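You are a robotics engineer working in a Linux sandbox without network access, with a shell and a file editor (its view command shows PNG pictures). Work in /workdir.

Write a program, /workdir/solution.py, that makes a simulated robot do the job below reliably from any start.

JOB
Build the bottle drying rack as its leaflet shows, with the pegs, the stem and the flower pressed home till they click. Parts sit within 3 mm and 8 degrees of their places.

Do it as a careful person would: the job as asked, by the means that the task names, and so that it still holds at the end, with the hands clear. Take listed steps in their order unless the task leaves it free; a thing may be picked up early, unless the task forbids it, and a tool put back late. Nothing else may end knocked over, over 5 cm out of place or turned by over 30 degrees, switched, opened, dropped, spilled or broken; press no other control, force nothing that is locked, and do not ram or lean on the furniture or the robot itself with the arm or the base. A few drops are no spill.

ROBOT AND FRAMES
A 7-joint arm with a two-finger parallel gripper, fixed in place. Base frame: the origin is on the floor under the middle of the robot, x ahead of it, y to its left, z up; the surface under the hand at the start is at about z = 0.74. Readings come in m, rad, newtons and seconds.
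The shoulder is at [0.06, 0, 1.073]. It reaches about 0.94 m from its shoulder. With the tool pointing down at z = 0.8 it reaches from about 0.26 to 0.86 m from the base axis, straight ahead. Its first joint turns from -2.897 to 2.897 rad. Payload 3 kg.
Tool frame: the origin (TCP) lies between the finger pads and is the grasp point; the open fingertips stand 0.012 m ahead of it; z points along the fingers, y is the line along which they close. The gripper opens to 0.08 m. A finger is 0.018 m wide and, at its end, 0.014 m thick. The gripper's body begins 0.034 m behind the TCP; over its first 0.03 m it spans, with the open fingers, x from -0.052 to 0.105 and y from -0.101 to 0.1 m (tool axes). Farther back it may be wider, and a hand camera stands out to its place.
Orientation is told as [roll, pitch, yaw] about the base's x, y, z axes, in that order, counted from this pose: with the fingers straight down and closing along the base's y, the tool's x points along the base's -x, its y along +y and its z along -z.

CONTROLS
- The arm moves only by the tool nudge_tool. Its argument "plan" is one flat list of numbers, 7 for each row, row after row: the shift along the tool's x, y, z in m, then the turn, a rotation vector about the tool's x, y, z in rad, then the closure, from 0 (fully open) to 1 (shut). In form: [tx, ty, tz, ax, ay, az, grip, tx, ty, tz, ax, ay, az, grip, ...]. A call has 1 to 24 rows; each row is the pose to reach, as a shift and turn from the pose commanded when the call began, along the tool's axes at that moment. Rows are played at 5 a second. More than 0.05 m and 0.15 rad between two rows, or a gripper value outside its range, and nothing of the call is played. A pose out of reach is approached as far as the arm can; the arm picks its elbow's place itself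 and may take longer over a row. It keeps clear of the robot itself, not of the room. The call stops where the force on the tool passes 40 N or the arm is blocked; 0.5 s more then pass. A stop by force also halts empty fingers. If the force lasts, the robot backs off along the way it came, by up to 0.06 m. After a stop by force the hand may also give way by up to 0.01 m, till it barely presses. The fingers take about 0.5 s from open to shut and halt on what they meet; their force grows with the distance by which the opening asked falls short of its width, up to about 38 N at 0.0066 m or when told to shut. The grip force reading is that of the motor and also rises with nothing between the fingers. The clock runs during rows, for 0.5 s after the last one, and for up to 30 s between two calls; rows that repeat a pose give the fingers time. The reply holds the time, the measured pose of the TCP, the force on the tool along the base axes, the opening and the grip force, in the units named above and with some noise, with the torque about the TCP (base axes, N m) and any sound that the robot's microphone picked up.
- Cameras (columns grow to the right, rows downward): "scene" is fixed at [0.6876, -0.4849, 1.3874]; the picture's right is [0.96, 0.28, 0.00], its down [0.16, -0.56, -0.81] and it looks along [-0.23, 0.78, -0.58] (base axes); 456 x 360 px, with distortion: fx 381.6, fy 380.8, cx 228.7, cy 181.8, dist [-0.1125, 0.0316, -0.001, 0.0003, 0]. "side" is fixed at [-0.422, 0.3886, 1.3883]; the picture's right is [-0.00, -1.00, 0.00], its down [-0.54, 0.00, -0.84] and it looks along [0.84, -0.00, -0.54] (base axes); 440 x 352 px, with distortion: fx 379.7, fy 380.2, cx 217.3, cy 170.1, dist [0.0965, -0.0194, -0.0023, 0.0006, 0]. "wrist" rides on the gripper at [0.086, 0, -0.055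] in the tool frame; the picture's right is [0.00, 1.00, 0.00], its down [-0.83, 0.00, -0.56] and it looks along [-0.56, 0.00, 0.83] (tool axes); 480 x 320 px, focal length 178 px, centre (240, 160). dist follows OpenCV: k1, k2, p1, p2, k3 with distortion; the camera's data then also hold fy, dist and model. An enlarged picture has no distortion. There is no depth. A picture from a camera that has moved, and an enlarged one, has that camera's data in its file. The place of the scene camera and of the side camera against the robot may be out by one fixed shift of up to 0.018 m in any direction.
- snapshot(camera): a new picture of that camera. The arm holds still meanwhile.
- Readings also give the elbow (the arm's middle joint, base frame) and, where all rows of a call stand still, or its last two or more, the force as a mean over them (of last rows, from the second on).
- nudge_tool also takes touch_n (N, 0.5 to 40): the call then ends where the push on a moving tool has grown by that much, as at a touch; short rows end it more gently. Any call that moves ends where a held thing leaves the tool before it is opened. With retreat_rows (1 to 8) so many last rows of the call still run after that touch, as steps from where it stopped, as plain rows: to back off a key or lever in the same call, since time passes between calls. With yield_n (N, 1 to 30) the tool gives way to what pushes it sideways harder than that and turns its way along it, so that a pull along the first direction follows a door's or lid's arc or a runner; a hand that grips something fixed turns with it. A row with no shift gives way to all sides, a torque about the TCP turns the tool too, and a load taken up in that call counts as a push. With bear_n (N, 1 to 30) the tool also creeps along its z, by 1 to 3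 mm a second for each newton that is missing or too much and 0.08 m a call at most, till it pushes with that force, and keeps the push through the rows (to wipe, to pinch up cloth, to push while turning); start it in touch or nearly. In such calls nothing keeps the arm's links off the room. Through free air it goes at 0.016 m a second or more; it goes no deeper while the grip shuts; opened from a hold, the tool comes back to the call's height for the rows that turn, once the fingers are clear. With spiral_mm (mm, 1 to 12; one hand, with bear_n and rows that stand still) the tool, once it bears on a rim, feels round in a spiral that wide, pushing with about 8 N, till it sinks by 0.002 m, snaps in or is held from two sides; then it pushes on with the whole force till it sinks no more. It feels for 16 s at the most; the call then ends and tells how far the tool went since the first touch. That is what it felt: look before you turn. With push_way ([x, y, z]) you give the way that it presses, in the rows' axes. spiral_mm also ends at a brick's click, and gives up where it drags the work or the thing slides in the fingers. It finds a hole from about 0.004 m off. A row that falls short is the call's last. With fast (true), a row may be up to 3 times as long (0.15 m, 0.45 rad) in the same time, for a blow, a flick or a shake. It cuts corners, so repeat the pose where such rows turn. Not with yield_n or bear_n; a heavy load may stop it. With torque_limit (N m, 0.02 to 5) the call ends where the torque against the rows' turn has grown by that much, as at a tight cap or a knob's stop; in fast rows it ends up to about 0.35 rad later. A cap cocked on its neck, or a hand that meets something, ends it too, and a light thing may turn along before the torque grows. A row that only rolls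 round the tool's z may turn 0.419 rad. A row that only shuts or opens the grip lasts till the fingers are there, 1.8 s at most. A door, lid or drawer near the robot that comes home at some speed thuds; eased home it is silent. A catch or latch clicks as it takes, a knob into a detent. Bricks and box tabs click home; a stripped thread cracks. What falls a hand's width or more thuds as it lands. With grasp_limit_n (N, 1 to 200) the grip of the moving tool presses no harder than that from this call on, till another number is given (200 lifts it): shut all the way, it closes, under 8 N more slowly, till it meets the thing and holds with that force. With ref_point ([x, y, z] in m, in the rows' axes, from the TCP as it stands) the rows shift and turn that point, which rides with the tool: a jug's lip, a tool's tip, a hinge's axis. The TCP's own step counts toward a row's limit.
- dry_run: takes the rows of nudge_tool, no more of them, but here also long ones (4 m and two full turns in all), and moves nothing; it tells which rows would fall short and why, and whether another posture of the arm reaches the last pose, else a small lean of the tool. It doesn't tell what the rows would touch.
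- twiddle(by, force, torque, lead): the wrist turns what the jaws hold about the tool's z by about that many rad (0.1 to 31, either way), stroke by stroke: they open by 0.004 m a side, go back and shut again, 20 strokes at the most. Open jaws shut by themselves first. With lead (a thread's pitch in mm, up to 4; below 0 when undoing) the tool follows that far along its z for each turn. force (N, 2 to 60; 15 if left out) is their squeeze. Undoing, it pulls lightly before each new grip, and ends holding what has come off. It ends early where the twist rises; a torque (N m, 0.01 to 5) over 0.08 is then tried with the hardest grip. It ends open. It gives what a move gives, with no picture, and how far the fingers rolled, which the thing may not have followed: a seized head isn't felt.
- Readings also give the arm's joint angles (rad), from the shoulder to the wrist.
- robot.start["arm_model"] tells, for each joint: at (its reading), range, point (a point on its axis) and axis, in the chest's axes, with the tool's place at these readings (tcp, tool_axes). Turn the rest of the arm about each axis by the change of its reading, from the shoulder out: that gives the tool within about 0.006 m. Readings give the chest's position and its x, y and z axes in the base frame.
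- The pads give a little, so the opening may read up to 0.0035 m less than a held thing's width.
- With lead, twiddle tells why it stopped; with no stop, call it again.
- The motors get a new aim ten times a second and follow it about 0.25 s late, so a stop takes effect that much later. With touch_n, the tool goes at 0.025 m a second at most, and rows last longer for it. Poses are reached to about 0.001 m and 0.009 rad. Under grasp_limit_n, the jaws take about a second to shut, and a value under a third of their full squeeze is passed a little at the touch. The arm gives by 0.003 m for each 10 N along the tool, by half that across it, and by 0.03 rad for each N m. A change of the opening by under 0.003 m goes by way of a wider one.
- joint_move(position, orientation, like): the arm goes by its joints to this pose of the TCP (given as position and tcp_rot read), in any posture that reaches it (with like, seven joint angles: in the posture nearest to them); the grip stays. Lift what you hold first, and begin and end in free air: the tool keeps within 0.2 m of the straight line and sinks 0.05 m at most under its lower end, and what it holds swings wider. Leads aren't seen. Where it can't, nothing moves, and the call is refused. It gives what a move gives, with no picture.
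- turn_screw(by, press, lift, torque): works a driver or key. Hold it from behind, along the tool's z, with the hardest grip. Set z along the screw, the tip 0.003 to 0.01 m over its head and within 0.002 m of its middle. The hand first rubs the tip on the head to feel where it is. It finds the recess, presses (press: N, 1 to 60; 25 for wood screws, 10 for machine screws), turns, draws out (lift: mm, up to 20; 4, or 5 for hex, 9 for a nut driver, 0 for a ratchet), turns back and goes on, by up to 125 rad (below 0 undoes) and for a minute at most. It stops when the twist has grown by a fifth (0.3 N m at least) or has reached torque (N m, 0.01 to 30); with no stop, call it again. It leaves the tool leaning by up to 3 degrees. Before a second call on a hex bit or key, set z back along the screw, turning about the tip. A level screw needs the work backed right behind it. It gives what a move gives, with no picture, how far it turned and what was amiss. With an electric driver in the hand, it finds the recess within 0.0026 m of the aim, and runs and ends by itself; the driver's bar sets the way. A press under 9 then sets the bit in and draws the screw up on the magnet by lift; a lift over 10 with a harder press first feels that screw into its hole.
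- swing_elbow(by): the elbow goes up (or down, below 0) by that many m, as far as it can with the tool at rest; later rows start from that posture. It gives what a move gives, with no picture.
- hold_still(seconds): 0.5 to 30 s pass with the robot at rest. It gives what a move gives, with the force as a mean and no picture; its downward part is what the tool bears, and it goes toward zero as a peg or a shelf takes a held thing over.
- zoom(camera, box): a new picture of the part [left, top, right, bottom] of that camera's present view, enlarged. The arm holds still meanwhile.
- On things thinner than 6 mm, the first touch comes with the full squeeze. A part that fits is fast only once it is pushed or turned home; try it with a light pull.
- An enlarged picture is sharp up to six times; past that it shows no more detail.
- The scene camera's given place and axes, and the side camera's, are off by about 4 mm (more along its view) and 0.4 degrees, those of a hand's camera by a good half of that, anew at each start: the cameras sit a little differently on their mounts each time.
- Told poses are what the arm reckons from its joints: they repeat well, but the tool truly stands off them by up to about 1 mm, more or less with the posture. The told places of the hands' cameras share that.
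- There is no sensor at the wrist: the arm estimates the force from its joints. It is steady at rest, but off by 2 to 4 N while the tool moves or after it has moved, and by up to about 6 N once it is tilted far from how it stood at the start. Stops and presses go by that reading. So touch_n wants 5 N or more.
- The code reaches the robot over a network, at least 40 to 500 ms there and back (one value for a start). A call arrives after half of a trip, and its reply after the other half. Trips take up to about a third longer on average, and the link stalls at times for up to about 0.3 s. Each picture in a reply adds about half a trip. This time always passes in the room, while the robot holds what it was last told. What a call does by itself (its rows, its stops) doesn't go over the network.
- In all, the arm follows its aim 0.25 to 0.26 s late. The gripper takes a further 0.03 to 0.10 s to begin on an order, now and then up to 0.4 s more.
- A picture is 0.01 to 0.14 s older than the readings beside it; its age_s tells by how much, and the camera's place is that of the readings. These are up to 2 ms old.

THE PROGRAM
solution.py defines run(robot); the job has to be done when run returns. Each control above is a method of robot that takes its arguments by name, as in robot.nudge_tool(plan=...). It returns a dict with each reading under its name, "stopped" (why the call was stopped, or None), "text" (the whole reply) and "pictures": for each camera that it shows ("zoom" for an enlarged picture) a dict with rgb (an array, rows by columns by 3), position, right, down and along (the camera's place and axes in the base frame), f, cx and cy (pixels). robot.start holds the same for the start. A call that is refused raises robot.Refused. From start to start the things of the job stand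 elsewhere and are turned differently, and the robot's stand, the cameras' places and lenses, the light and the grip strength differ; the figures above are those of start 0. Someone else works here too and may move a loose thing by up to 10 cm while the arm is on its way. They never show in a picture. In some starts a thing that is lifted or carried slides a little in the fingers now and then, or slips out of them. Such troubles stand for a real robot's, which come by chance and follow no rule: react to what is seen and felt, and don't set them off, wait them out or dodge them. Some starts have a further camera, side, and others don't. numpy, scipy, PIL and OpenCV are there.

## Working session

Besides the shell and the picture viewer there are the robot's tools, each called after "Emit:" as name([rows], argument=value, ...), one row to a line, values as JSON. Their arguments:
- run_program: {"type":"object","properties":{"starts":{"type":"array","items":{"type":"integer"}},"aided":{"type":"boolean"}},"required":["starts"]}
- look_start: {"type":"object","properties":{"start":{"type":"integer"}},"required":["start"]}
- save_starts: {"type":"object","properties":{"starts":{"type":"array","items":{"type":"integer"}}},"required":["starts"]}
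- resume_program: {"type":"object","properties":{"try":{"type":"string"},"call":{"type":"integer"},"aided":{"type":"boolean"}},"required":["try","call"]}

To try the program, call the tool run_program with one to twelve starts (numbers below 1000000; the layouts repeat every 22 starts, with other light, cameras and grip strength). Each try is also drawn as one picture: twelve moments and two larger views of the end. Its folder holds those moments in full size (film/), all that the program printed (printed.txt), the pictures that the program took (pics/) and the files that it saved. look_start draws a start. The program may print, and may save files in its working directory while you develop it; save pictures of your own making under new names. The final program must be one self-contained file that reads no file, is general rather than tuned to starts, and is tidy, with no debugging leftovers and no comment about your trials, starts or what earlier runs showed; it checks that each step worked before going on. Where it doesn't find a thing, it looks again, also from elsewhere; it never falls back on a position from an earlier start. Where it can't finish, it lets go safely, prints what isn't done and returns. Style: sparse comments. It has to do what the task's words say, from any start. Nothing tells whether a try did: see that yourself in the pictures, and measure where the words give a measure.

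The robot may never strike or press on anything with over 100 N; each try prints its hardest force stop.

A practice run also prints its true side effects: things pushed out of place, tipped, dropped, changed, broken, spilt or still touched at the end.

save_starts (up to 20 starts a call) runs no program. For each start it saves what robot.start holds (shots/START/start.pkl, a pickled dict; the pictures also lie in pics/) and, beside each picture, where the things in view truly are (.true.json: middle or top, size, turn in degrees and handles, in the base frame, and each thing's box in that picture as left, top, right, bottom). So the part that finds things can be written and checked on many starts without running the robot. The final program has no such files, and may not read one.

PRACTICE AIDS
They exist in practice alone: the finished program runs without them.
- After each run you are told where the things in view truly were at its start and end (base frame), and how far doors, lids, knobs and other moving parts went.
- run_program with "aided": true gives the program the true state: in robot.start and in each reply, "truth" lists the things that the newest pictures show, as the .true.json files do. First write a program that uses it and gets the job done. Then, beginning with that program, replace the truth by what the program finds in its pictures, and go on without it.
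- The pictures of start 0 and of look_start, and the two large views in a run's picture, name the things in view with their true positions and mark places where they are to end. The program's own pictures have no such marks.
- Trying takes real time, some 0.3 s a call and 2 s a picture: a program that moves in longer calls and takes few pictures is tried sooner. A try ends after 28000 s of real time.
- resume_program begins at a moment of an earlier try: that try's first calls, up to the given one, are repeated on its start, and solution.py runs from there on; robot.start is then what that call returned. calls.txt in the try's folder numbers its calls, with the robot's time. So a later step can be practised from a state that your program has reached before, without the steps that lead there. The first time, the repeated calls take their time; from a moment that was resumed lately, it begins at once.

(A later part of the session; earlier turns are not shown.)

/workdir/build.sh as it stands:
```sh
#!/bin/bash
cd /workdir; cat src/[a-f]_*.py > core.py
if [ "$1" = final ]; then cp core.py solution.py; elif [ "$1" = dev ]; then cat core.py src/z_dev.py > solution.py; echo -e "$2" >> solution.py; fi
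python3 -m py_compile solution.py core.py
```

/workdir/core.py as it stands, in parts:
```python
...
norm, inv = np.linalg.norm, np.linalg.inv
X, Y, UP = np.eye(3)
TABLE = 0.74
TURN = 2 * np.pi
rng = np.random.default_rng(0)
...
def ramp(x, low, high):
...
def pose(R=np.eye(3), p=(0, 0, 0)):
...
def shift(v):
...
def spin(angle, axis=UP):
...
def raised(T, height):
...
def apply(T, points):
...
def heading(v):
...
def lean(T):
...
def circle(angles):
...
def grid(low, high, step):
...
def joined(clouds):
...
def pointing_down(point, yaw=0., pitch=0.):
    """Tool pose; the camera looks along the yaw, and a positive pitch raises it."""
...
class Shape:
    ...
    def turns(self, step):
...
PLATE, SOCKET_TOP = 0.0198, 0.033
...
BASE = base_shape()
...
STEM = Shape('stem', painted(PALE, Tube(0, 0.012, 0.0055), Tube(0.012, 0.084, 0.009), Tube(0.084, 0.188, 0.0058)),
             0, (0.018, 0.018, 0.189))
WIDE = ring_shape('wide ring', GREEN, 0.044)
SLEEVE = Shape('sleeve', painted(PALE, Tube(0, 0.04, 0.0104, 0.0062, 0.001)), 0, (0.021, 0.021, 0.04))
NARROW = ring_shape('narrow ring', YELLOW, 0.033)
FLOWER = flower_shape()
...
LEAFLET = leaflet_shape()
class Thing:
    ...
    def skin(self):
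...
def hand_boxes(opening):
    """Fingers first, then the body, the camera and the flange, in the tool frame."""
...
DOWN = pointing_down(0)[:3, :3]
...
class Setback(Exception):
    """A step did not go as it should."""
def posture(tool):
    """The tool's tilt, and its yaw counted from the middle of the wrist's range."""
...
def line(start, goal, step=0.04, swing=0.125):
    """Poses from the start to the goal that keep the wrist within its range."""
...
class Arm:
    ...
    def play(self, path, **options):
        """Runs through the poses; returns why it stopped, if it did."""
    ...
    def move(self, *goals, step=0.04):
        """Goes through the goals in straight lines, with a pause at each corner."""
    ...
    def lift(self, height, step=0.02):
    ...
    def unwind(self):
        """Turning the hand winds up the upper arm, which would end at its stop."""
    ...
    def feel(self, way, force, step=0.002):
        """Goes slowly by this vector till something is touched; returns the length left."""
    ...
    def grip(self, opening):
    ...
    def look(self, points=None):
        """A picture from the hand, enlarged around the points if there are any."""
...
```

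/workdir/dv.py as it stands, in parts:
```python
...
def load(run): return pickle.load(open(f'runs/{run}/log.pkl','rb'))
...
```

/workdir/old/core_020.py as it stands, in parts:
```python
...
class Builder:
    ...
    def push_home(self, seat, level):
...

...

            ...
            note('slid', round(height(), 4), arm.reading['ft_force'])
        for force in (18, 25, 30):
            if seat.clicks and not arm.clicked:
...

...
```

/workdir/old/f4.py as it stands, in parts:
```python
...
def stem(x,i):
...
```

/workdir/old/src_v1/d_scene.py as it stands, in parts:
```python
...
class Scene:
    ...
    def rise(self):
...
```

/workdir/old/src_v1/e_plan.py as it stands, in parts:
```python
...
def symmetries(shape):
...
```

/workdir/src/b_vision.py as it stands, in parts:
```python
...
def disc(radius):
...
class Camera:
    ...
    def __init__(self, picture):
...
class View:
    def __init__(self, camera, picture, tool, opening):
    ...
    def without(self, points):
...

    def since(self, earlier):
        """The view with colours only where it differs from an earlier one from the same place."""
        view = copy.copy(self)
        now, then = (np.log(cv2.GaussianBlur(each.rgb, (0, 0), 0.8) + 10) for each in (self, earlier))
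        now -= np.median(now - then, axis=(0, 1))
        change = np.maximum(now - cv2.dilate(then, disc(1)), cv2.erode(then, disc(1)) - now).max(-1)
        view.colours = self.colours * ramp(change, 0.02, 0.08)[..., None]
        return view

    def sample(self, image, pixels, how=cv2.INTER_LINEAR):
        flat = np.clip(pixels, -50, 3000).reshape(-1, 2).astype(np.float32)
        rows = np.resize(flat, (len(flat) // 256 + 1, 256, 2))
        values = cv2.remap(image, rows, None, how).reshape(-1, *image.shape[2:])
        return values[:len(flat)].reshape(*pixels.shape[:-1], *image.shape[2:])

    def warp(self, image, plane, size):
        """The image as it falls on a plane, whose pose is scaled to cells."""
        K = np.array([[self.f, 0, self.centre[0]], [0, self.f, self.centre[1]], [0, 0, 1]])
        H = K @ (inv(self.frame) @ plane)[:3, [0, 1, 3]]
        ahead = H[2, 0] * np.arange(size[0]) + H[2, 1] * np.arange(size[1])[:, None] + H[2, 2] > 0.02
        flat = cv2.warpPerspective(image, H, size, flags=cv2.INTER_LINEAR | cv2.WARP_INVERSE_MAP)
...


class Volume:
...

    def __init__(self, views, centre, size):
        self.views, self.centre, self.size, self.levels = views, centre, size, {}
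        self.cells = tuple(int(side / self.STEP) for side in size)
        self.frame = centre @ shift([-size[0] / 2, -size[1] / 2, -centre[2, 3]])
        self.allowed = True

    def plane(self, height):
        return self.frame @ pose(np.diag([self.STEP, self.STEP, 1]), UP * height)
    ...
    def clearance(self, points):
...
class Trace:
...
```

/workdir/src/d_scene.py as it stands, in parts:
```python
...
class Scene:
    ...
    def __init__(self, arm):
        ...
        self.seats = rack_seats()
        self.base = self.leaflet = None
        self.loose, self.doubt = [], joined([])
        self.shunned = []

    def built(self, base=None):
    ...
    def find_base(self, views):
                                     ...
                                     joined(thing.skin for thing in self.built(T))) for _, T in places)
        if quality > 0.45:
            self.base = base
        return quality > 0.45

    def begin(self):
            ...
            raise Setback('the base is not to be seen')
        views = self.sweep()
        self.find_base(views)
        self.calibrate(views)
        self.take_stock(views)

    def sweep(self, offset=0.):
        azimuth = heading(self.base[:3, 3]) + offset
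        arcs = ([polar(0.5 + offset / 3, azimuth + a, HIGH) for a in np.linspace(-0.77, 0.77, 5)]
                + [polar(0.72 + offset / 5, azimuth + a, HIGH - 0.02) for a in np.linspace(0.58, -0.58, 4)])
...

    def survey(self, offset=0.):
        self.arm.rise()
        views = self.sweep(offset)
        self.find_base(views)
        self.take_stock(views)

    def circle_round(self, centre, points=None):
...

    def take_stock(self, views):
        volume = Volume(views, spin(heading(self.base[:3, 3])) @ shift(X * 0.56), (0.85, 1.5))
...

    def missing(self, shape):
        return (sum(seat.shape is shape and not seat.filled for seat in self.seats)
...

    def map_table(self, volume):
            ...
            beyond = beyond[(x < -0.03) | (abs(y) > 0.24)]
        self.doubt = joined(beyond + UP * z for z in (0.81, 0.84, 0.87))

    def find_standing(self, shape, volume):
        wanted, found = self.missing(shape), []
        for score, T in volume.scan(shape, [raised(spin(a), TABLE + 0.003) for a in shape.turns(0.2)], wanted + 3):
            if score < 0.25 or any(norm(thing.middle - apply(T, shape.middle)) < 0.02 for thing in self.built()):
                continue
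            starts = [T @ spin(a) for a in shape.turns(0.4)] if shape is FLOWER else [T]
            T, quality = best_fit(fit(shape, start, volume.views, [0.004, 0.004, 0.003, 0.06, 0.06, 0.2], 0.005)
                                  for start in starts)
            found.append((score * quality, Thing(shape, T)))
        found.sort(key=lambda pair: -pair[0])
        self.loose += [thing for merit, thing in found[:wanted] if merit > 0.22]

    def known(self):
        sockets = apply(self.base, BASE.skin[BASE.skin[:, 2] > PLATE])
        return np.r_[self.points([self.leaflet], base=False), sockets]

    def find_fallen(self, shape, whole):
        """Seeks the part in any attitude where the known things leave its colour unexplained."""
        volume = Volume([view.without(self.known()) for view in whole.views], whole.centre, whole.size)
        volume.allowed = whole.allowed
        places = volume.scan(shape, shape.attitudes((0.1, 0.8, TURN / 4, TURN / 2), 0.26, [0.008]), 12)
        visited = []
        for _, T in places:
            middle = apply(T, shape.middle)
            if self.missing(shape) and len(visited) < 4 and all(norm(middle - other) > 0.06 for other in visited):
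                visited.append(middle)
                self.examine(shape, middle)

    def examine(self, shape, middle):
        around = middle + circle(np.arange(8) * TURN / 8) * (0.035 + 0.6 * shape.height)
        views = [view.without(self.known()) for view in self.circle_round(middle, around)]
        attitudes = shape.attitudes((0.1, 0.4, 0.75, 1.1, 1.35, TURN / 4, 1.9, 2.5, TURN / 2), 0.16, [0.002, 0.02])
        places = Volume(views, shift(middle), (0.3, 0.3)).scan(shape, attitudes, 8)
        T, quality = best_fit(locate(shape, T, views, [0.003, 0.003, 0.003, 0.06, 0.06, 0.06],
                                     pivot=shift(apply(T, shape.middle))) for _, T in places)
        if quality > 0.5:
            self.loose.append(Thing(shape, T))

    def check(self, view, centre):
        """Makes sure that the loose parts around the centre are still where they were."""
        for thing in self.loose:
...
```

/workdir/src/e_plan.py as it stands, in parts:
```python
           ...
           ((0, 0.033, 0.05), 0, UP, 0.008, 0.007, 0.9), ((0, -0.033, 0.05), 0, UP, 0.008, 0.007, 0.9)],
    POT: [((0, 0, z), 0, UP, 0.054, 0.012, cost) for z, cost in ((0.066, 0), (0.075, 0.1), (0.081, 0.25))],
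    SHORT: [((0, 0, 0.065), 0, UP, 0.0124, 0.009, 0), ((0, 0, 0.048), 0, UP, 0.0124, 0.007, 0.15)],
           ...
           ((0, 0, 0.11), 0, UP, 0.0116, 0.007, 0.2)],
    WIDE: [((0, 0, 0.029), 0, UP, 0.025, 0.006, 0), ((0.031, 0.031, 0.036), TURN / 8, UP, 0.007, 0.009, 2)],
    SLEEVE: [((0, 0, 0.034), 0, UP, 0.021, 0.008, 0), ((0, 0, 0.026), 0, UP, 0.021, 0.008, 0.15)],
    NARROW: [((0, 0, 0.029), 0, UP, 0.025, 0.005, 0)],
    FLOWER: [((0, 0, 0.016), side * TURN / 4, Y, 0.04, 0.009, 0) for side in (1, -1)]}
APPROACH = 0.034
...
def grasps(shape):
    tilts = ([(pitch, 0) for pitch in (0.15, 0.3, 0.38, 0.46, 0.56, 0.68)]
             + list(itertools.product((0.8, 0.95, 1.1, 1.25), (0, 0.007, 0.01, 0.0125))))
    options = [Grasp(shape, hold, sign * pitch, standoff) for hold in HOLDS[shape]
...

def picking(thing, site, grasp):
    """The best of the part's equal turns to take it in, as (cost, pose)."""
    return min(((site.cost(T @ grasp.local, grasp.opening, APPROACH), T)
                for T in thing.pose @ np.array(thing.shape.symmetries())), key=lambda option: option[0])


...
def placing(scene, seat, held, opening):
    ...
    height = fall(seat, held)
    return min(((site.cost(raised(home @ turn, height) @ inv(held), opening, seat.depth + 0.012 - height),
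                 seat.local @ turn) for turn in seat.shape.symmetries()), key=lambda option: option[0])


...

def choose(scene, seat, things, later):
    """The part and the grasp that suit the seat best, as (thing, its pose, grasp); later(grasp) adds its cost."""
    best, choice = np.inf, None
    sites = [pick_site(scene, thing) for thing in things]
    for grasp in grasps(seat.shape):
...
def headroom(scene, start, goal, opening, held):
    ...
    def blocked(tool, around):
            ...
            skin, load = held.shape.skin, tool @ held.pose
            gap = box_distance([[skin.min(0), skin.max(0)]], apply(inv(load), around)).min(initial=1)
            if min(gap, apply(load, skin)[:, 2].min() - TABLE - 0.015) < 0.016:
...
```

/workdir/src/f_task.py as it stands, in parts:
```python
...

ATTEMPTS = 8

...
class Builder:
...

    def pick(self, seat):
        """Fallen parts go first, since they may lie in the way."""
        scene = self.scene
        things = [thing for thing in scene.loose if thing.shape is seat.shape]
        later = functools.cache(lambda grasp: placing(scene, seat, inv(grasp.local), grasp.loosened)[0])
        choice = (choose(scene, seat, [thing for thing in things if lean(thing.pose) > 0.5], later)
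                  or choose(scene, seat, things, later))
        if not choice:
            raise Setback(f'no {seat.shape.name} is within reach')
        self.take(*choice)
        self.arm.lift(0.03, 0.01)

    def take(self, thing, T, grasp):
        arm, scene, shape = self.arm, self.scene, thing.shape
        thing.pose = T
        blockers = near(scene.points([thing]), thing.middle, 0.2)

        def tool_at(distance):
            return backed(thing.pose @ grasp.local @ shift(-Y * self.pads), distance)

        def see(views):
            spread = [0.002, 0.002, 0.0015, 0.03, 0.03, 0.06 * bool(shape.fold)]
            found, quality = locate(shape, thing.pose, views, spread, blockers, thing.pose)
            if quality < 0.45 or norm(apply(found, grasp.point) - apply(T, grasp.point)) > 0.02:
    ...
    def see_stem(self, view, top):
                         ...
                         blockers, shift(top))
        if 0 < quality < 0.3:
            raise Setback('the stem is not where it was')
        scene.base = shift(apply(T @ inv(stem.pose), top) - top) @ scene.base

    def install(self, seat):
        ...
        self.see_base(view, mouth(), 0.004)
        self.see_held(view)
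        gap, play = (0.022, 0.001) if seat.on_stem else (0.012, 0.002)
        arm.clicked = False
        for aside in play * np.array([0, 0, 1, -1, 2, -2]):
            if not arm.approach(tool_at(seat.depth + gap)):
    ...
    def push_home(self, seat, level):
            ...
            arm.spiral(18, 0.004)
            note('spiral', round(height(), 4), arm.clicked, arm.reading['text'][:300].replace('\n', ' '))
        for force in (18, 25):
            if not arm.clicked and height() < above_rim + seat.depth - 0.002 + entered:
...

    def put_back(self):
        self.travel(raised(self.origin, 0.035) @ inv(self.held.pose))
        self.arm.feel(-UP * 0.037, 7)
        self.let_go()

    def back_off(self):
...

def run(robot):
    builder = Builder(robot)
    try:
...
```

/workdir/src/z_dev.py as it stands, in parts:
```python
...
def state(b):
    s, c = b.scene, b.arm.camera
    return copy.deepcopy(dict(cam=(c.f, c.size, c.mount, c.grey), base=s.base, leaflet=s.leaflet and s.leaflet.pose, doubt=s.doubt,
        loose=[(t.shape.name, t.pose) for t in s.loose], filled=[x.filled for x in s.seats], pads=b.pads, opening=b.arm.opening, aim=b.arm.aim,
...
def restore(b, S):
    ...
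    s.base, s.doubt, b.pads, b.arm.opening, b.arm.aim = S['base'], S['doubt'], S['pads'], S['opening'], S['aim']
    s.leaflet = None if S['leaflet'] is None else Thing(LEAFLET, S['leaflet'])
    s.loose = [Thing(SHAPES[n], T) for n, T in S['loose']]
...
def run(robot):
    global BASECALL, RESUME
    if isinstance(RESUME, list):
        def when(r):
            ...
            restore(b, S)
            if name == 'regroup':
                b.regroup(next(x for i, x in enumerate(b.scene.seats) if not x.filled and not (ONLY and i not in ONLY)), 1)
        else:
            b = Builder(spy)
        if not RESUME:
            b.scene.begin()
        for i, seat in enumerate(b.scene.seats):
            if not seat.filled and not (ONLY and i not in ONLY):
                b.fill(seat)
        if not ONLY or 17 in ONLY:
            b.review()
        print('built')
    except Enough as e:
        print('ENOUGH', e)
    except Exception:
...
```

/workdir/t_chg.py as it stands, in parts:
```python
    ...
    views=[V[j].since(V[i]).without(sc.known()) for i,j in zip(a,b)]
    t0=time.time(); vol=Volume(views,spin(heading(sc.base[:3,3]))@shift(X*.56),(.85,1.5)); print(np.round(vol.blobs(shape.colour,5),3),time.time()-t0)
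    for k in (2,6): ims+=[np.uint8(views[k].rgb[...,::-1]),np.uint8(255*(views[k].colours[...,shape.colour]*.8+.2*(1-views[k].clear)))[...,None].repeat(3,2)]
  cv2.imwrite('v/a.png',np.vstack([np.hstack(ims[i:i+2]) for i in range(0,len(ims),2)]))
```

```bash
cd /workdir && python3 - <<'E'
p='src/b_vision.py'; s=open(p).read()
a=s.index("    def since(self"); b=s.index("    def sample(self")
s=s[:a]+'''    def since(self, earlier):
        """The view with colours only where it differs from an earlier one from about the same place."""
        view, table = copy.copy(self), shift(UP * TABLE)
        H = self.homography(table) @ inv(earlier.homography(table))
        before, clear = (cv2.warpPerspective(image, H, self.clear.shape[::-1]) for image in (earlier.rgb, earlier.clear))
        now, then = (np.log(cv2.GaussianBlur(image, (0, 0), 0.8) + 5) for image in (self.rgb, before))
        now -= np.median(now - then, axis=(0, 1))
        change = np.maximum(now - cv2.dilate(then, disc(1)), cv2.erode(then, disc(1)) - now).max(-1)
        view.colours = self.colours * ramp(change, 0.03, 0.09)[..., None]
        view.clear = self.clear * cv2.erode(clear, disc(2))
        return view

'''+s[b:]
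s=s.replace('''    def warp(self, image, plane, size):
        """The image as it falls on a plane, whose pose is scaled to cells."""
        K = np.array([[self.f, 0, self.centre[0]], [0, self.f, self.centre[1]], [0, 0, 1]])
        H = K @ (inv(self.frame) @ plane)[:3, [0, 1, 3]]
''','''    def homography(self, plane):
        K = np.array([[self.f, 0, self.centre[0]], [0, self.f, self.centre[1]], [0, 0, 1]])
        return K @ (inv(self.frame) @ plane)[:3, [0, 1, 3]]

    def warp(self, image, plane, size):
        """The image as it falls on a plane, whose pose is scaled to cells."""
        H = self.homography(plane)
''')
open(p,'w').write(s)
E
./build.sh; sed -i 's/print(np.round(vol.blobs/sc.map_table(vol); print(np.round(vol.blobs/; s/for k in (2,6)/for k in (2,)/' t_chg.py; python3 t_chg.py 017_start4 020_start23
```

```text
017_start4 199 sleeve [0.5142, 0.2416, 1.0232] [7, 9, 11, 13, 15, 17, 19, 21, 23] [204, 206, 208, 210, 212, 214, 216, 218, 220]
[[ 0.471  0.257  0.756]
 [ 0.572 -0.043  0.752]
 [ 0.46  -0.146  0.764]
 [ 0.45  -0.092  0.768]
 [ 0.975  0.177  0.744]] 1.5211548805236816
020_start23 392 flower [0.6116, 0.1217, 1.0085] [7, 9, 11, 13, 15, 17, 19, 21, 23] [397, 399, 401, 403, 405, 407, 409, 411, 413]
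[[0.588 0.23  0.764]
 [0.496 0.096 0.824]
 [0.631 0.583 0.856]
 [0.532 0.05  0.752]
 [0.547 0.587 0.856]] 1.2879245281219482
```

View /workdir/v/a.png

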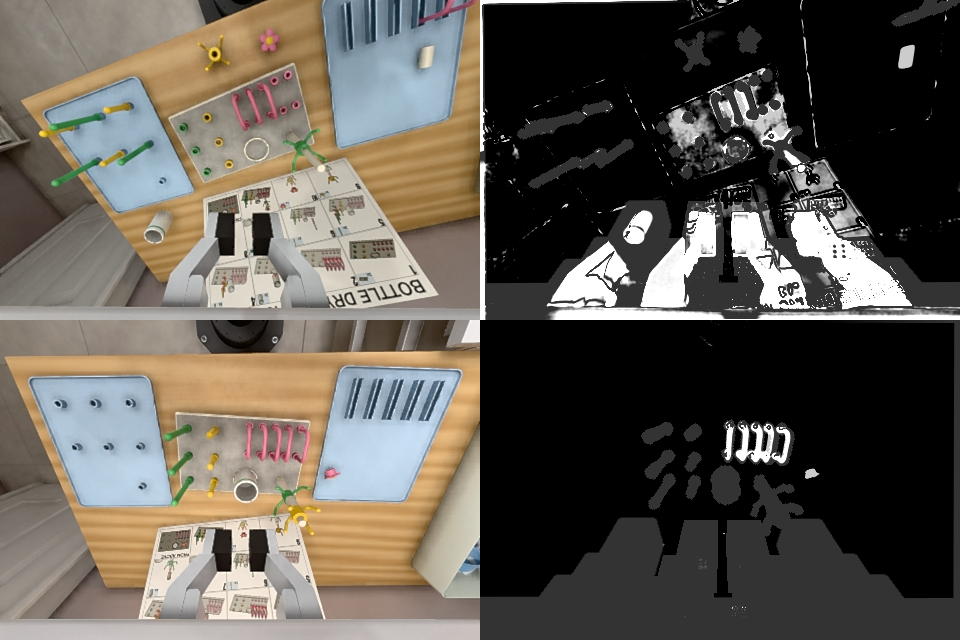

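```bash
cd /workdir && python3 - <<'E'
p='src/b_vision.py'; s=open(p).read()
s=s.replace('''    def __init__(self, views, centre, size):
        self.views, self.centre, self.size, self.levels = views, centre, size, {}
''','''    def __init__(self, views, centre, size, allowed=True):
        self.views, self.centre, self.size, self.allowed, self.levels = views, centre, size, allowed, {}
''').replace('''        self.allowed = True

''','''
''')
open(p,'w').write(s)

p='src/d_scene.py'; s=open(p).read()
s=s.replace('''        self.base = self.leaflet = None
        self.loose, self.doubt = [], joined([])
        self.shunned = []
''','''        self.base = self.leaflet = self.azimuth = self.free = None
        self.loose, self.shunned, self.first_views, self.doubt = [], [], [], joined([])
''')
s=s.replace('''        views = self.sweep()
        self.find_base(views)
        self.calibrate(views)
        self.take_stock(views)

    def sweep(self, offset=0.):
        azimuth = heading(self.base[:3, 3]) + offset
''','''        self.azimuth = heading(self.base[:3, 3])
        self.first_views = views = self.sweep()
        self.find_base(views)
        self.calibrate(views)
        self.take_stock(views)

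    def sweep(self, offset=0.):
        self.arm.rise()
        azimuth = self.azimuth + offset
''')
s=s.replace('''    def survey(self, offset=0.):
        self.arm.rise()
        views = self.sweep(offset)
        self.find_base(views)
        self.take_stock(views)
''','''    def survey(self):
        views = self.sweep()
        self.find_base(views)
        self.take_stock(views, [view.since(first) for view, first in zip(views, self.first_views)])
''')
a=s.index("    def take_stock("); b=s.index("    def missing(")
s=s[:a]+'''    def take_stock(self, views, changes=()):
        """Finds the parts afresh, and looks from elsewhere if some are missing."""
        volume = Volume(views, spin(self.azimuth) @ shift(X * 0.56), (0.85, 1.5))
        places = volume.scan(LEAFLET, [raised(spin(a), TABLE) for a in np.arange(-0.9, 0.9, 0.06)], 2)
        T, quality = best_fit(fit(LEAFLET, T, views, [0.02, 0.02, 0.001, 0.002, 0.02, 0.06], 0.02) for _, T in places)
        if quality > 0.3:
            self.leaflet = Thing(LEAFLET, T)
        self.map_table(volume)
        former, self.loose = self.loose, []
        self.seek(volume, changes, former)
        if any(self.missing(seat.shape) for seat in self.seats):
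            views = self.sweep(rng.choice([-1, 1]) * rng.uniform(0.1, 0.25))
            self.seek(Volume(views, volume.centre, volume.size, volume.allowed), (), former)

    def seek(self, volume, changes, former):
        """A part that seems to stand in a new place may have fallen, so it gets a closer look."""
        spots = {}
        for shape in dict.fromkeys(seat.shape for seat in self.seats if self.missing(seat.shape)):
            spots[shape] = []
            for thing in self.find_standing(shape, volume):
                if not changes or any(norm(thing.middle - old.middle) < 0.008 and lean(old.pose) < 0.2 for old in former):
                    self.loose.append(thing)
                else:
                    spots[shape].append(thing.middle)
        for shape in spots:
            if self.missing(shape):
                self.find_fallen(shape, spots[shape], volume, changes)

'''+s[b:]
s=s.replace('''        self.doubt = joined(beyond + UP * z for z in (0.81, 0.84, 0.87))
''','''        self.doubt = joined(beyond + UP * z for z in (0.81, 0.84, 0.87))
        beside = apply(self.base, grid((-0.45, -0.1, 0), (0.45, 0.1, 0), 0.015))
        merit = np.minimum(volume.clearance(beside), 0.12) - 2 * (norm(beside[:, :2], axis=1) - 0.58) ** 2
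        self.free = beside[merit.argmax()]
''')
a=s.index("    def find_standing("); b=s.index("    def check(")
s=s[:a]+'''    def find_standing(self, shape, volume):
        wanted, found = self.missing(shape), []
        taken = self.built() + [thing for thing in self.loose if thing.shape is shape]
        for score, T in volume.scan(shape, [raised(spin(a), TABLE + 0.003) for a in shape.turns(0.2)], wanted + 8):
            vacant = all(norm(thing.middle - apply(T, shape.middle)) > 0.02 for thing in taken)
            if score > 0.25 and vacant and len(found) < wanted + 3:
                starts = [T @ spin(a) for a in shape.turns(0.4)] if shape is FLOWER else [T]
                T, quality = best_fit(fit(shape, start, volume.views, [0.004, 0.004, 0.003, 0.06, 0.06, 0.2], 0.005)
                                      for start in starts)
                found.append((score * quality, Thing(shape, T)))
        found.sort(key=lambda pair: -pair[0])
        return [thing for merit, thing in found[:wanted] if merit > 0.22]

    def unexplained(self, views):
        sockets = apply(self.base, BASE.skin[BASE.skin[:, 2] > PLATE])
        known = np.r_[self.points([self.leaflet], base=False), sockets]
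        return [view.without(known) for view in views]

    def find_fallen(self, shape, spots, whole, changes):
        """Seeks the part in any attitude where the known things leave its colour unexplained."""
        plain, fresh = (Volume(self.unexplained(views), whole.centre, whole.size, whole.allowed)
                        for views in (whole.views, changes))
        places = plain.scan(shape, shape.attitudes((0.1, 0.8, TURN / 4, TURN / 2), 0.26, [0.008]), 8)
        spots = spots + (fresh.blobs(shape.colour, 3) if changes else []) + [apply(T, shape.middle) for _, T in places]
        visited, doubtful = [], []
        for spot in spots:
            if self.missing(shape) and len(visited) < 5 and all(norm((spot - other)[:2]) > 0.04 for other in visited):
                visited.append(spot)
                T, quality = self.examine(shape, spot, changes)
                note('examined', shape.name, spot, round(quality, 2), T is not None and (T[:3, 3], round(np.degrees(lean(T)))))
                if quality > 0.62:
                    self.loose.append(Thing(shape, T))
                doubtful += [(T, quality)] * (0.47 < quality <= 0.62)
        if doubtful and self.missing(shape):
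            self.loose.append(Thing(shape, best_fit(doubtful)[0]))

    def examine(self, shape, spot, changes):
        around = spot + circle(np.arange(8) * TURN / 8) * (0.035 + 0.6 * shape.height)
        views = self.unexplained(self.circle_round(spot, around))
        supports = 0.002, 0.02, max(0.032, spot[2] - TABLE - 0.015)
        attitudes = shape.attitudes((0.1, 0.4, 0.75, 1.1, 1.35, TURN / 4, 1.9, 2.5, TURN / 2), 0.16, supports)
        size = [0.08 + shape.height] * 2
        places = Volume(views, shift(spot), size).scan(shape, attitudes, 6)
        if changes:
            places += Volume(self.unexplained(changes), shift(spot), size).scan(shape, attitudes, 3)
        return best_fit(locate(shape, T, views, [0.003, 0.003, 0.003, 0.06, 0.06, 0.06],
                               pivot=shift(apply(T, shape.middle))) for _, T in places)

'''+s[b:]
open(p,'w').write(s)

p='src/e_plan.py'; s=open(p).read()
s=s.replace("for z, cost in ((0.066, 0), (0.075, 0.1), (0.081, 0.25))],","for z, cost in ((0.066, 0), (0.075, 0.1), (0.081, 0.25), (0.005, 1))],")
s=s.replace("""    WIDE: [((0, 0, 0.029), 0, UP, 0.025, 0.006, 0), ((0.031, 0.031, 0.036), TURN / 8, UP, 0.007, 0.009, 2)],""",
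"""    WIDE: [((0, 0, 0.029), 0, UP, 0.025, 0.006, 0), ((0, 0, 0), 0, UP, 0.025, 0.006, 1),
           ((0.031, 0.031, 0.036), TURN / 8, UP, 0.007, 0.009, 2)],""")
s=s.replace("""    NARROW: [((0, 0, 0.029), 0, UP, 0.025, 0.005, 0)],
    FLOWER: [((0, 0, 0.016), side * TURN / 4, Y, 0.04, 0.009, 0) for side in (1, -1)]}""",
"""    NARROW: [((0, 0, 0.029), 0, UP, 0.025, 0.005, 0), ((0, 0, 0), 0, UP, 0.025, 0.005, 1)],
    FLOWER: [((0, 0, 0.016), side * TURN / 4, Y, 0.04, 0.009, 0) for side in (1, -1)]
    + [((0, 0, 0.001), yaw, UP, 0.0246, 0.008, 1) for yaw in np.arange(3) * TURN / 15]}""")
s=s.replace("""(0.15, 0.3, 0.38, 0.46, 0.56, 0.68)]
             + list(itertools.product((0.8, 0.95, 1.1, 1.25), (0, 0.007, 0.01, 0.0125))))""",
"""(0.15, 0.3, 0.38, 0.46, 0.56, 0.68, *np.arange(1.9, 3.2, 0.2))]
             + list(itertools.product((0.8, 0.95, 1.1, 1.25, 1.57), (0, 0.007, 0.01, 0.0125))))""")
s=s.replace('''    return min(((site.cost(T @ grasp.local, grasp.opening, APPROACH), T)
                for T in thing.pose @ np.array(thing.shape.symmetries())), key=lambda option: option[0])
''','''    turns = thing.shape.symmetries()
    if thing.shape is SLEEVE:
        turns += [raised(spin(TURN / 2, X), SLEEVE.height) @ turn for turn in turns]
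    return cheapest((site.cost(T @ grasp.local, grasp.opening, APPROACH), T) for T in thing.pose @ np.array(turns))
''')
s=s.replace('''def picking(''','''def cheapest(options):
    return min(options, key=lambda option: option[0])


def picking(''')
s=s.replace('''    return min(((site.cost(raised(home @ turn, height) @ inv(held), opening, seat.depth + 0.012 - height),
                 seat.local @ turn) for turn in seat.shape.symmetries()), key=lambda option: option[0])
''','''    return cheapest((site.cost(raised(home @ turn, height) @ inv(held), opening, seat.depth + 0.012 - height),
                     seat.local @ turn) for turn in seat.shape.symmetries())


def laying(scene, held, opening):
    """The best way to set a part down on the free place, as upright as it gets, as (cost, tool pose)."""
    site, boxes, options = Site(scene, scene.free[None]), hand_boxes(opening), []
    for yaw, pitch in itertools.product(np.arange(4) * TURN / 4 + heading(scene.free), np.arange(-0.8, 1.3, 0.1)):
        tool = pointing_down(scene.free, yaw, pitch)
        tool = raised(tool, TABLE - apply(tool, held.skin)[:, 2].min())
        drop = TABLE - min(lowest(tool, boxes[6:]) - 0.014, lowest(tool, boxes[:6]) - 0.001, TABLE)
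        cost = site.cost(raised(tool, drop), opening, 0) if drop < 0.035 else np.inf
        options.append((cost + 3 * lean(tool @ held.pose) + 25 * drop, raised(tool, drop)))
    return cheapest(options)
''')
s=s.replace('''def choose(scene, seat, things, later):
    """The part and the grasp that suit the seat best, as (thing, its pose, grasp); later(grasp) adds its cost."""
''','''def choose(scene, seat, things, later):
    """The part and the grasp that suit the seat best, as (thing, its pose, grasp); later(grasp) adds its cost."""
    later = functools.cache(later)
''')
s=s.replace("[[skin.min(0), skin.max(0)]]","[[skin.min(0) - UP * 0.012, skin.max(0)]]")
open(p,'w').write(s)

p='src/f_task.py'; s=open(p).read()
a=s.index("    def pick(self"); b=s.index("    def take(self")
s=s[:a]+'''    def pick(self, seat):
        """Fallen parts go first, since they may lie in the way. One that lies badly is turned over."""
        scene, shape = self.scene, seat.shape
        things = [thing for thing in scene.loose if thing.shape is shape]

        def fitting(grasp):
            return placing(scene, seat, inv(grasp.local), grasp.loosened)[0]

        def turning(grasp):
            return laying(scene, Thing(shape, inv(grasp.local)), grasp.opening)[0]

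        direct = (choose(scene, seat, [thing for thing in things if lean(thing.pose) > 0.5], fitting)
                  or choose(scene, seat, things, fitting))
        choice = direct or choose(scene, seat, things, turning)
        if not choice:
            raise Setback(f'no {shape.name} is within reach')
        self.take(*choice)
        self.arm.lift(0.03, 0.01)
        if not direct:
            self.lay(laying(scene, self.held, self.grasp.opening)[1])
            raise Setback(f'the {shape.name} had to be laid down another way')

'''+s[b:]
s=s.replace('''    def put_back(self):
        self.travel(raised(self.origin, 0.035) @ inv(self.held.pose))
        self.arm.feel(-UP * 0.037, 7)
        self.let_go()
''','''    def lay(self, tool):
        self.travel(raised(tool, 0.035))
        self.arm.feel(-UP * 0.037, 8)
        self.arm.grip(self.grasp.opening)
        self.let_go()

    def put_back(self):
        self.lay(self.origin @ inv(self.held.pose))
''')
s=s.replace("ATTEMPTS = 8","ATTEMPTS = 10")
s=s.replace('''        if 0 < quality < 0.3:
            raise Setback('the stem is not where it was')
        scene.base = shift(apply(T @ inv(stem.pose), top) - top) @ scene.base
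''','''        if quality > 0.45:
            scene.base = shift(apply(T @ inv(stem.pose), top) - top) @ scene.base
''')
s=s.replace('''        self.see_held(view)
        gap, play''','''        self.see_held(view)
        if seat.on_stem:
            self.see_stem(view, mouth())
        gap, play''')
s=s.replace("for force in (18, 25):","for force in (18, 25, 30):")
s=s.replace("note('spiral', round(height(), 4), arm.clicked, arm.reading['text'][:300].replace('\\n', ' '))","note('spiral', round(height(), 4), arm.clicked)")
open(p,'w').write(s)

p='src/z_dev.py'; s=open(p).read()
s=s.replace("doubt=s.doubt,","doubt=s.doubt, azimuth=s.azimuth, free=s.free,")
s=s.replace("    s.leaflet = None if","    s.azimuth, s.free = S.get('azimuth', heading(s.base[:3, 3])), S.get('free')\n    s.leaflet = None if")
s=s.replace('''def run(robot):
''','''DROPS, SEAT, PLANS, _travel = {}, [None], None, Builder.travel


def travel(self, goal):
    if not (self.held and SEAT[0] in DROPS):
        return _travel(self, goal)
    arm, f = self.arm, DROPS.pop(SEAT[0])
    arm.unwind()
    height = headroom(self.scene, arm.aim, goal, arm.width, self.held)
    a, b = [raised(T, height - T[2, 3]) for T in (arm.aim, goal)]
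    arm.move(a)
    path = line(a, b)
    k = int(f * (len(path) - 1))
    if k > 3:
        arm.play(path[:k - 3])
    rows = (path + [b] * 4)[max(k - 3, 0):k + 4]
    plan = np.reshape(arm.plan(rows), (-1, 7))
    plan[-5:, 6] = 1 - min(arm.width + 0.008, 0.08) / 0.08
    arm.reading = arm.call('nudge_tool', plan=plan.ravel().tolist())
    arm.aim = arm.tool
    arm.grip(0)
    print('DROPPED', self.held.shape.name, path[k][:3, 3], 'width', arm.width)
    raise Setback('test drop')


Builder.travel = travel


def run(robot):
''')
s=s.replace('''        for i, seat in enumerate(b.scene.seats):
            if not seat.filled and not (ONLY and i not in ONLY):
                b.fill(seat)
''','''        for i, seat in enumerate(list(b.scene.seats)):
            if not seat.filled and not (ONLY and i not in ONLY):
                SEAT[0] = i
                try:
                    b.fill(seat)
                except Setback as e:
                    print('GIVEN UP', e)
                    if not PLANS or seat.shape is STEM:
                        raise
                    b.withdraw()
                    b.scene.seats.remove(seat)
''')
s=s.replace('''    global BASECALL, RESUME
''','''    global BASECALL, RESUME, ONLY
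    if PLANS:
        import zlib
        ONLY, drops = PLANS(zlib.crc32(robot.start['pictures']['wrist']['rgb'].tobytes()), robot.start)
        DROPS.update(drops)
        say('PLAN', ONLY, DROPS)
''')
s=s.replace('''        if not RESUME:
            b.scene.begin()
''','''        if not RESUME:
            b.scene.begin()
        else:
            L = pickle.load(open(f'/workdir/runs/{RESUME[0]}/log.pkl', 'rb'))
            z = next(i for i, x in enumerate(L) if x[0] == 'zoom')
            for i in [i for i in range(z) if L[i][0] == 'snapshot'][-9:]:
                r = L[i - 1][2]
                T = pose(Rotation.from_euler('xyz', r['tcp_rot']).as_matrix() @ DOWN, r['position'])
                b.scene.first_views.append(View(b.arm.camera, L[i][2]['pictures']['wrist'], T, r['grip_width']))
''')
s=s.replace('''            if name == 'regroup':
                b.regroup(next(x for i, x in enumerate(b.scene.seats) if not x.filled and not (ONLY and i not in ONLY)), 1)
''','')
s=s.replace('''        for i, seat in enumerate(list(b.scene.seats)):
''','''        if RESUME and name == 'regroup':
            b.regroup(next(x for i, x in enumerate(b.scene.seats) if not x.filled and not (ONLY and i not in ONLY)), 1)
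        for i, seat in enumerate(list(b.scene.seats)):
''')
open(p,'w').write(s)
E
./build.sh; cat > t_lie.py <<'E'
from t_chg import *
# feasibility of picking fallen parts
run=sys.argv[1]; S=pickle.load(open(f'runs/{run}/states.pkl','rb')); seen=set(); r=np.random.default_rng(1)
ATT={'hoop':[90],'pot':[90,180],'short peg':[92],'tall peg':[91],'stem':[90],'wide ring':[25,180],'sleeve':[90],'narrow ring':[35,180],'flower':[67,165]}
for n,(what,st) in sorted(S.items(),reverse=True):
    if what!='install' or st['held'][0] in seen: continue
    name=st['held'][0]; seen.add(name); shape=SH[name]; sc,cam=scene_of(st); seat=next(x for x in sc.seats if not x.filled)
    sc.free=apply(sc.base,np.array([.3,0,0])); sc.loose=[]
    for tilt in ATT[name]:
        out=[]; t0=time.time()
        for k in range(6):
            A=spin(r.uniform(0,TURN))@spin(np.radians(tilt),Y)@spin(r.uniform(0,TURN) if name=='flower' else 0)
            A=raised(A,TABLE-apply(A,shape.skin)[:,2].min()); p=apply(sc.base,np.array([r.choice([-1,1])*r.uniform(.23,.35),r.uniform(-.12,.1),0]))
            th=Thing(shape,shift((p-apply(A,shape.middle))*[1,1,0])@A); sc.loose=[th]
            c=choose(sc,seat,[th],lambda g:placing(sc,seat,inv(g.local),g.loosened)[0])
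            if c: out.append('D%.0f/%.0f'%(np.degrees(norm(posture(c[1]@c[2].local)[0])),np.degrees(np.arccos(-c[2].local[2,2])))); continue
            c=choose(sc,seat,[th],lambda g:laying(sc,Thing(shape,inv(g.local)),g.opening)[0])
            if c: T=laying(sc,Thing(shape,inv(c[2].local)),c[2].opening)[1]@inv(c[2].local); out.append('T%.0f'%np.degrees(lean(T)))
            else: out.append('--')
        print(name,tilt,*out,'%.0fs'%((time.time()-t0)/6))
E
python3 t_lie.py 020_start25
```

```text
flower 67 D35/32 D14/54 D35/32 D4/63 D35/32 D35/32 0s
flower 165 T97 T86 T97 T86 T86 T86 5s
narrow ring 35 D18/17 D3/32 D26/9 D13/22 D35/0 D35/0 0s
narrow ring 180 T97 T92 T97 T97 T97 T92 3s
sleeve 90 D36/54 D36/54 D36/54 D27/63 D37/54 D36/54 4s
wide ring 25 D25/0 D25/0 D3/22 D25/0 D25/0 D16/9 0s
wide ring 180 T92 T92 T80 T92 T92 T92 3s
stem 90 D27/63 D36/54 T21 D36/54 D36/54 D36/54 4s
tall peg 91 D19/72 D22/72 D19/72 D19/72 D30/63 D28/63 2s
short peg 92 D20/72 D20/72 D46/46 D46/46 D20/72 D46/46 3s
pot 90 D45/46 D45/46 D51/39 D45/46 D18/72 D51/39 5s
pot 180 T63 T63 T63 T63 T63 T63 4s
hoop 90 D18/72 D18/72 T6 D18/72 D18/72 D18/72 1s
```

```bash
cd /workdir && ./build.sh dev "MAXSET=30; MAXT=1500; ATTEMPTS=5
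def PLANS(h, start):
    r=np.random.default_rng(h); L=pickle.load(open('/workdir/keys.pkl','rb')); s=min(L,key=lambda s:norm(np.array(L[s])-start['position']))
    only=[[12,13,14,15,16],[0,1,5,6,9]][s%2]
    return only,{i:r.uniform(.3,1) for i in only}" && python3 - <<'E'
import pickle,numpy as np
L={s:pickle.load(open(f'/workdir/shots/{s}/start.pkl','rb'))['position'] for s in list(range(24))+[45,68]}
print(L[0],L[22],L[1],L[23],L[45],L[2],L[68]); pickle.dump({s:L[s] for s in range(22)},open('/workdir/keys.pkl','wb'))
E
```

```text
[0.3983, 0.2766, 1.0519] [0.3649, 0.4239, 1.0784] [0.4596, -0.1337, 0.9873] [0.3515, -0.3344, 1.0663] [0.395, -0.2288, 1.0833] [0.4478, -0.1925, 1.0757] [0.1952, -0.352, 1.0189]
```

```bash
cd /workdir && python3 - <<'E'
import pickle,json
L={}
for s in range(22):
    d=json.load(open(f'/workdir/shots/{s}/pics/000_scene.true.json')); T=d['things'] if isinstance(d,dict) else d
    b=[t for t in T if 'base' in t['name']][0]; L[s]=(b.get('centre') or b.get('middle'))[:2]
print(L); pickle.dump(L,open('/workdir/keys.pkl','wb'))
E
cat > x_plans.py <<'E'
def LAYOUT(start):
    L=pickle.load(open('/workdir/keys.pkl','rb')); c=[t for t in start['truth'] if 'base' in t['name']][0]['centre'][:2]
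    return min(L,key=lambda s:norm(np.array(L[s])-c))
E
./build.sh dev "$(cat x_plans.py)
MAXSET=30; MAXT=1500; ATTEMPTS=5
def PLANS(h, start):
    r=np.random.default_rng(h)
    only=[[12,13,14,15,16],[0,1,5,6,9]][LAYOUT(start)%2]
    return only,{i:r.uniform(.3,1) for i in only}"
```

```text
{0: [0.496, 0.293], 1: [0.547, -0.004], 2: [0.193, -0.504], 3: [0.405, 0.391], 4: [0.508, -0.161], 5: [0.431, 0.346], 6: [0.583, 0.044], 7: [0.49, 0.403], 8: [0.476, 0.391], 9: [0.471, 0.401], 10: [0.532, -0.052], 11: [0.473, -0.013], 12: [0.563, -0.11], 13: [0.414, 0.258], 14: [0.465, 0.311], 15: [0.443, 0.285], 16: [0.432, 0.411], 17: [0.494, 0.354], 18: [0.58, -0.149], 19: [0.422, -0.09], 20: [0.508, -0.168], 21: [0.354, 0.353]}
```

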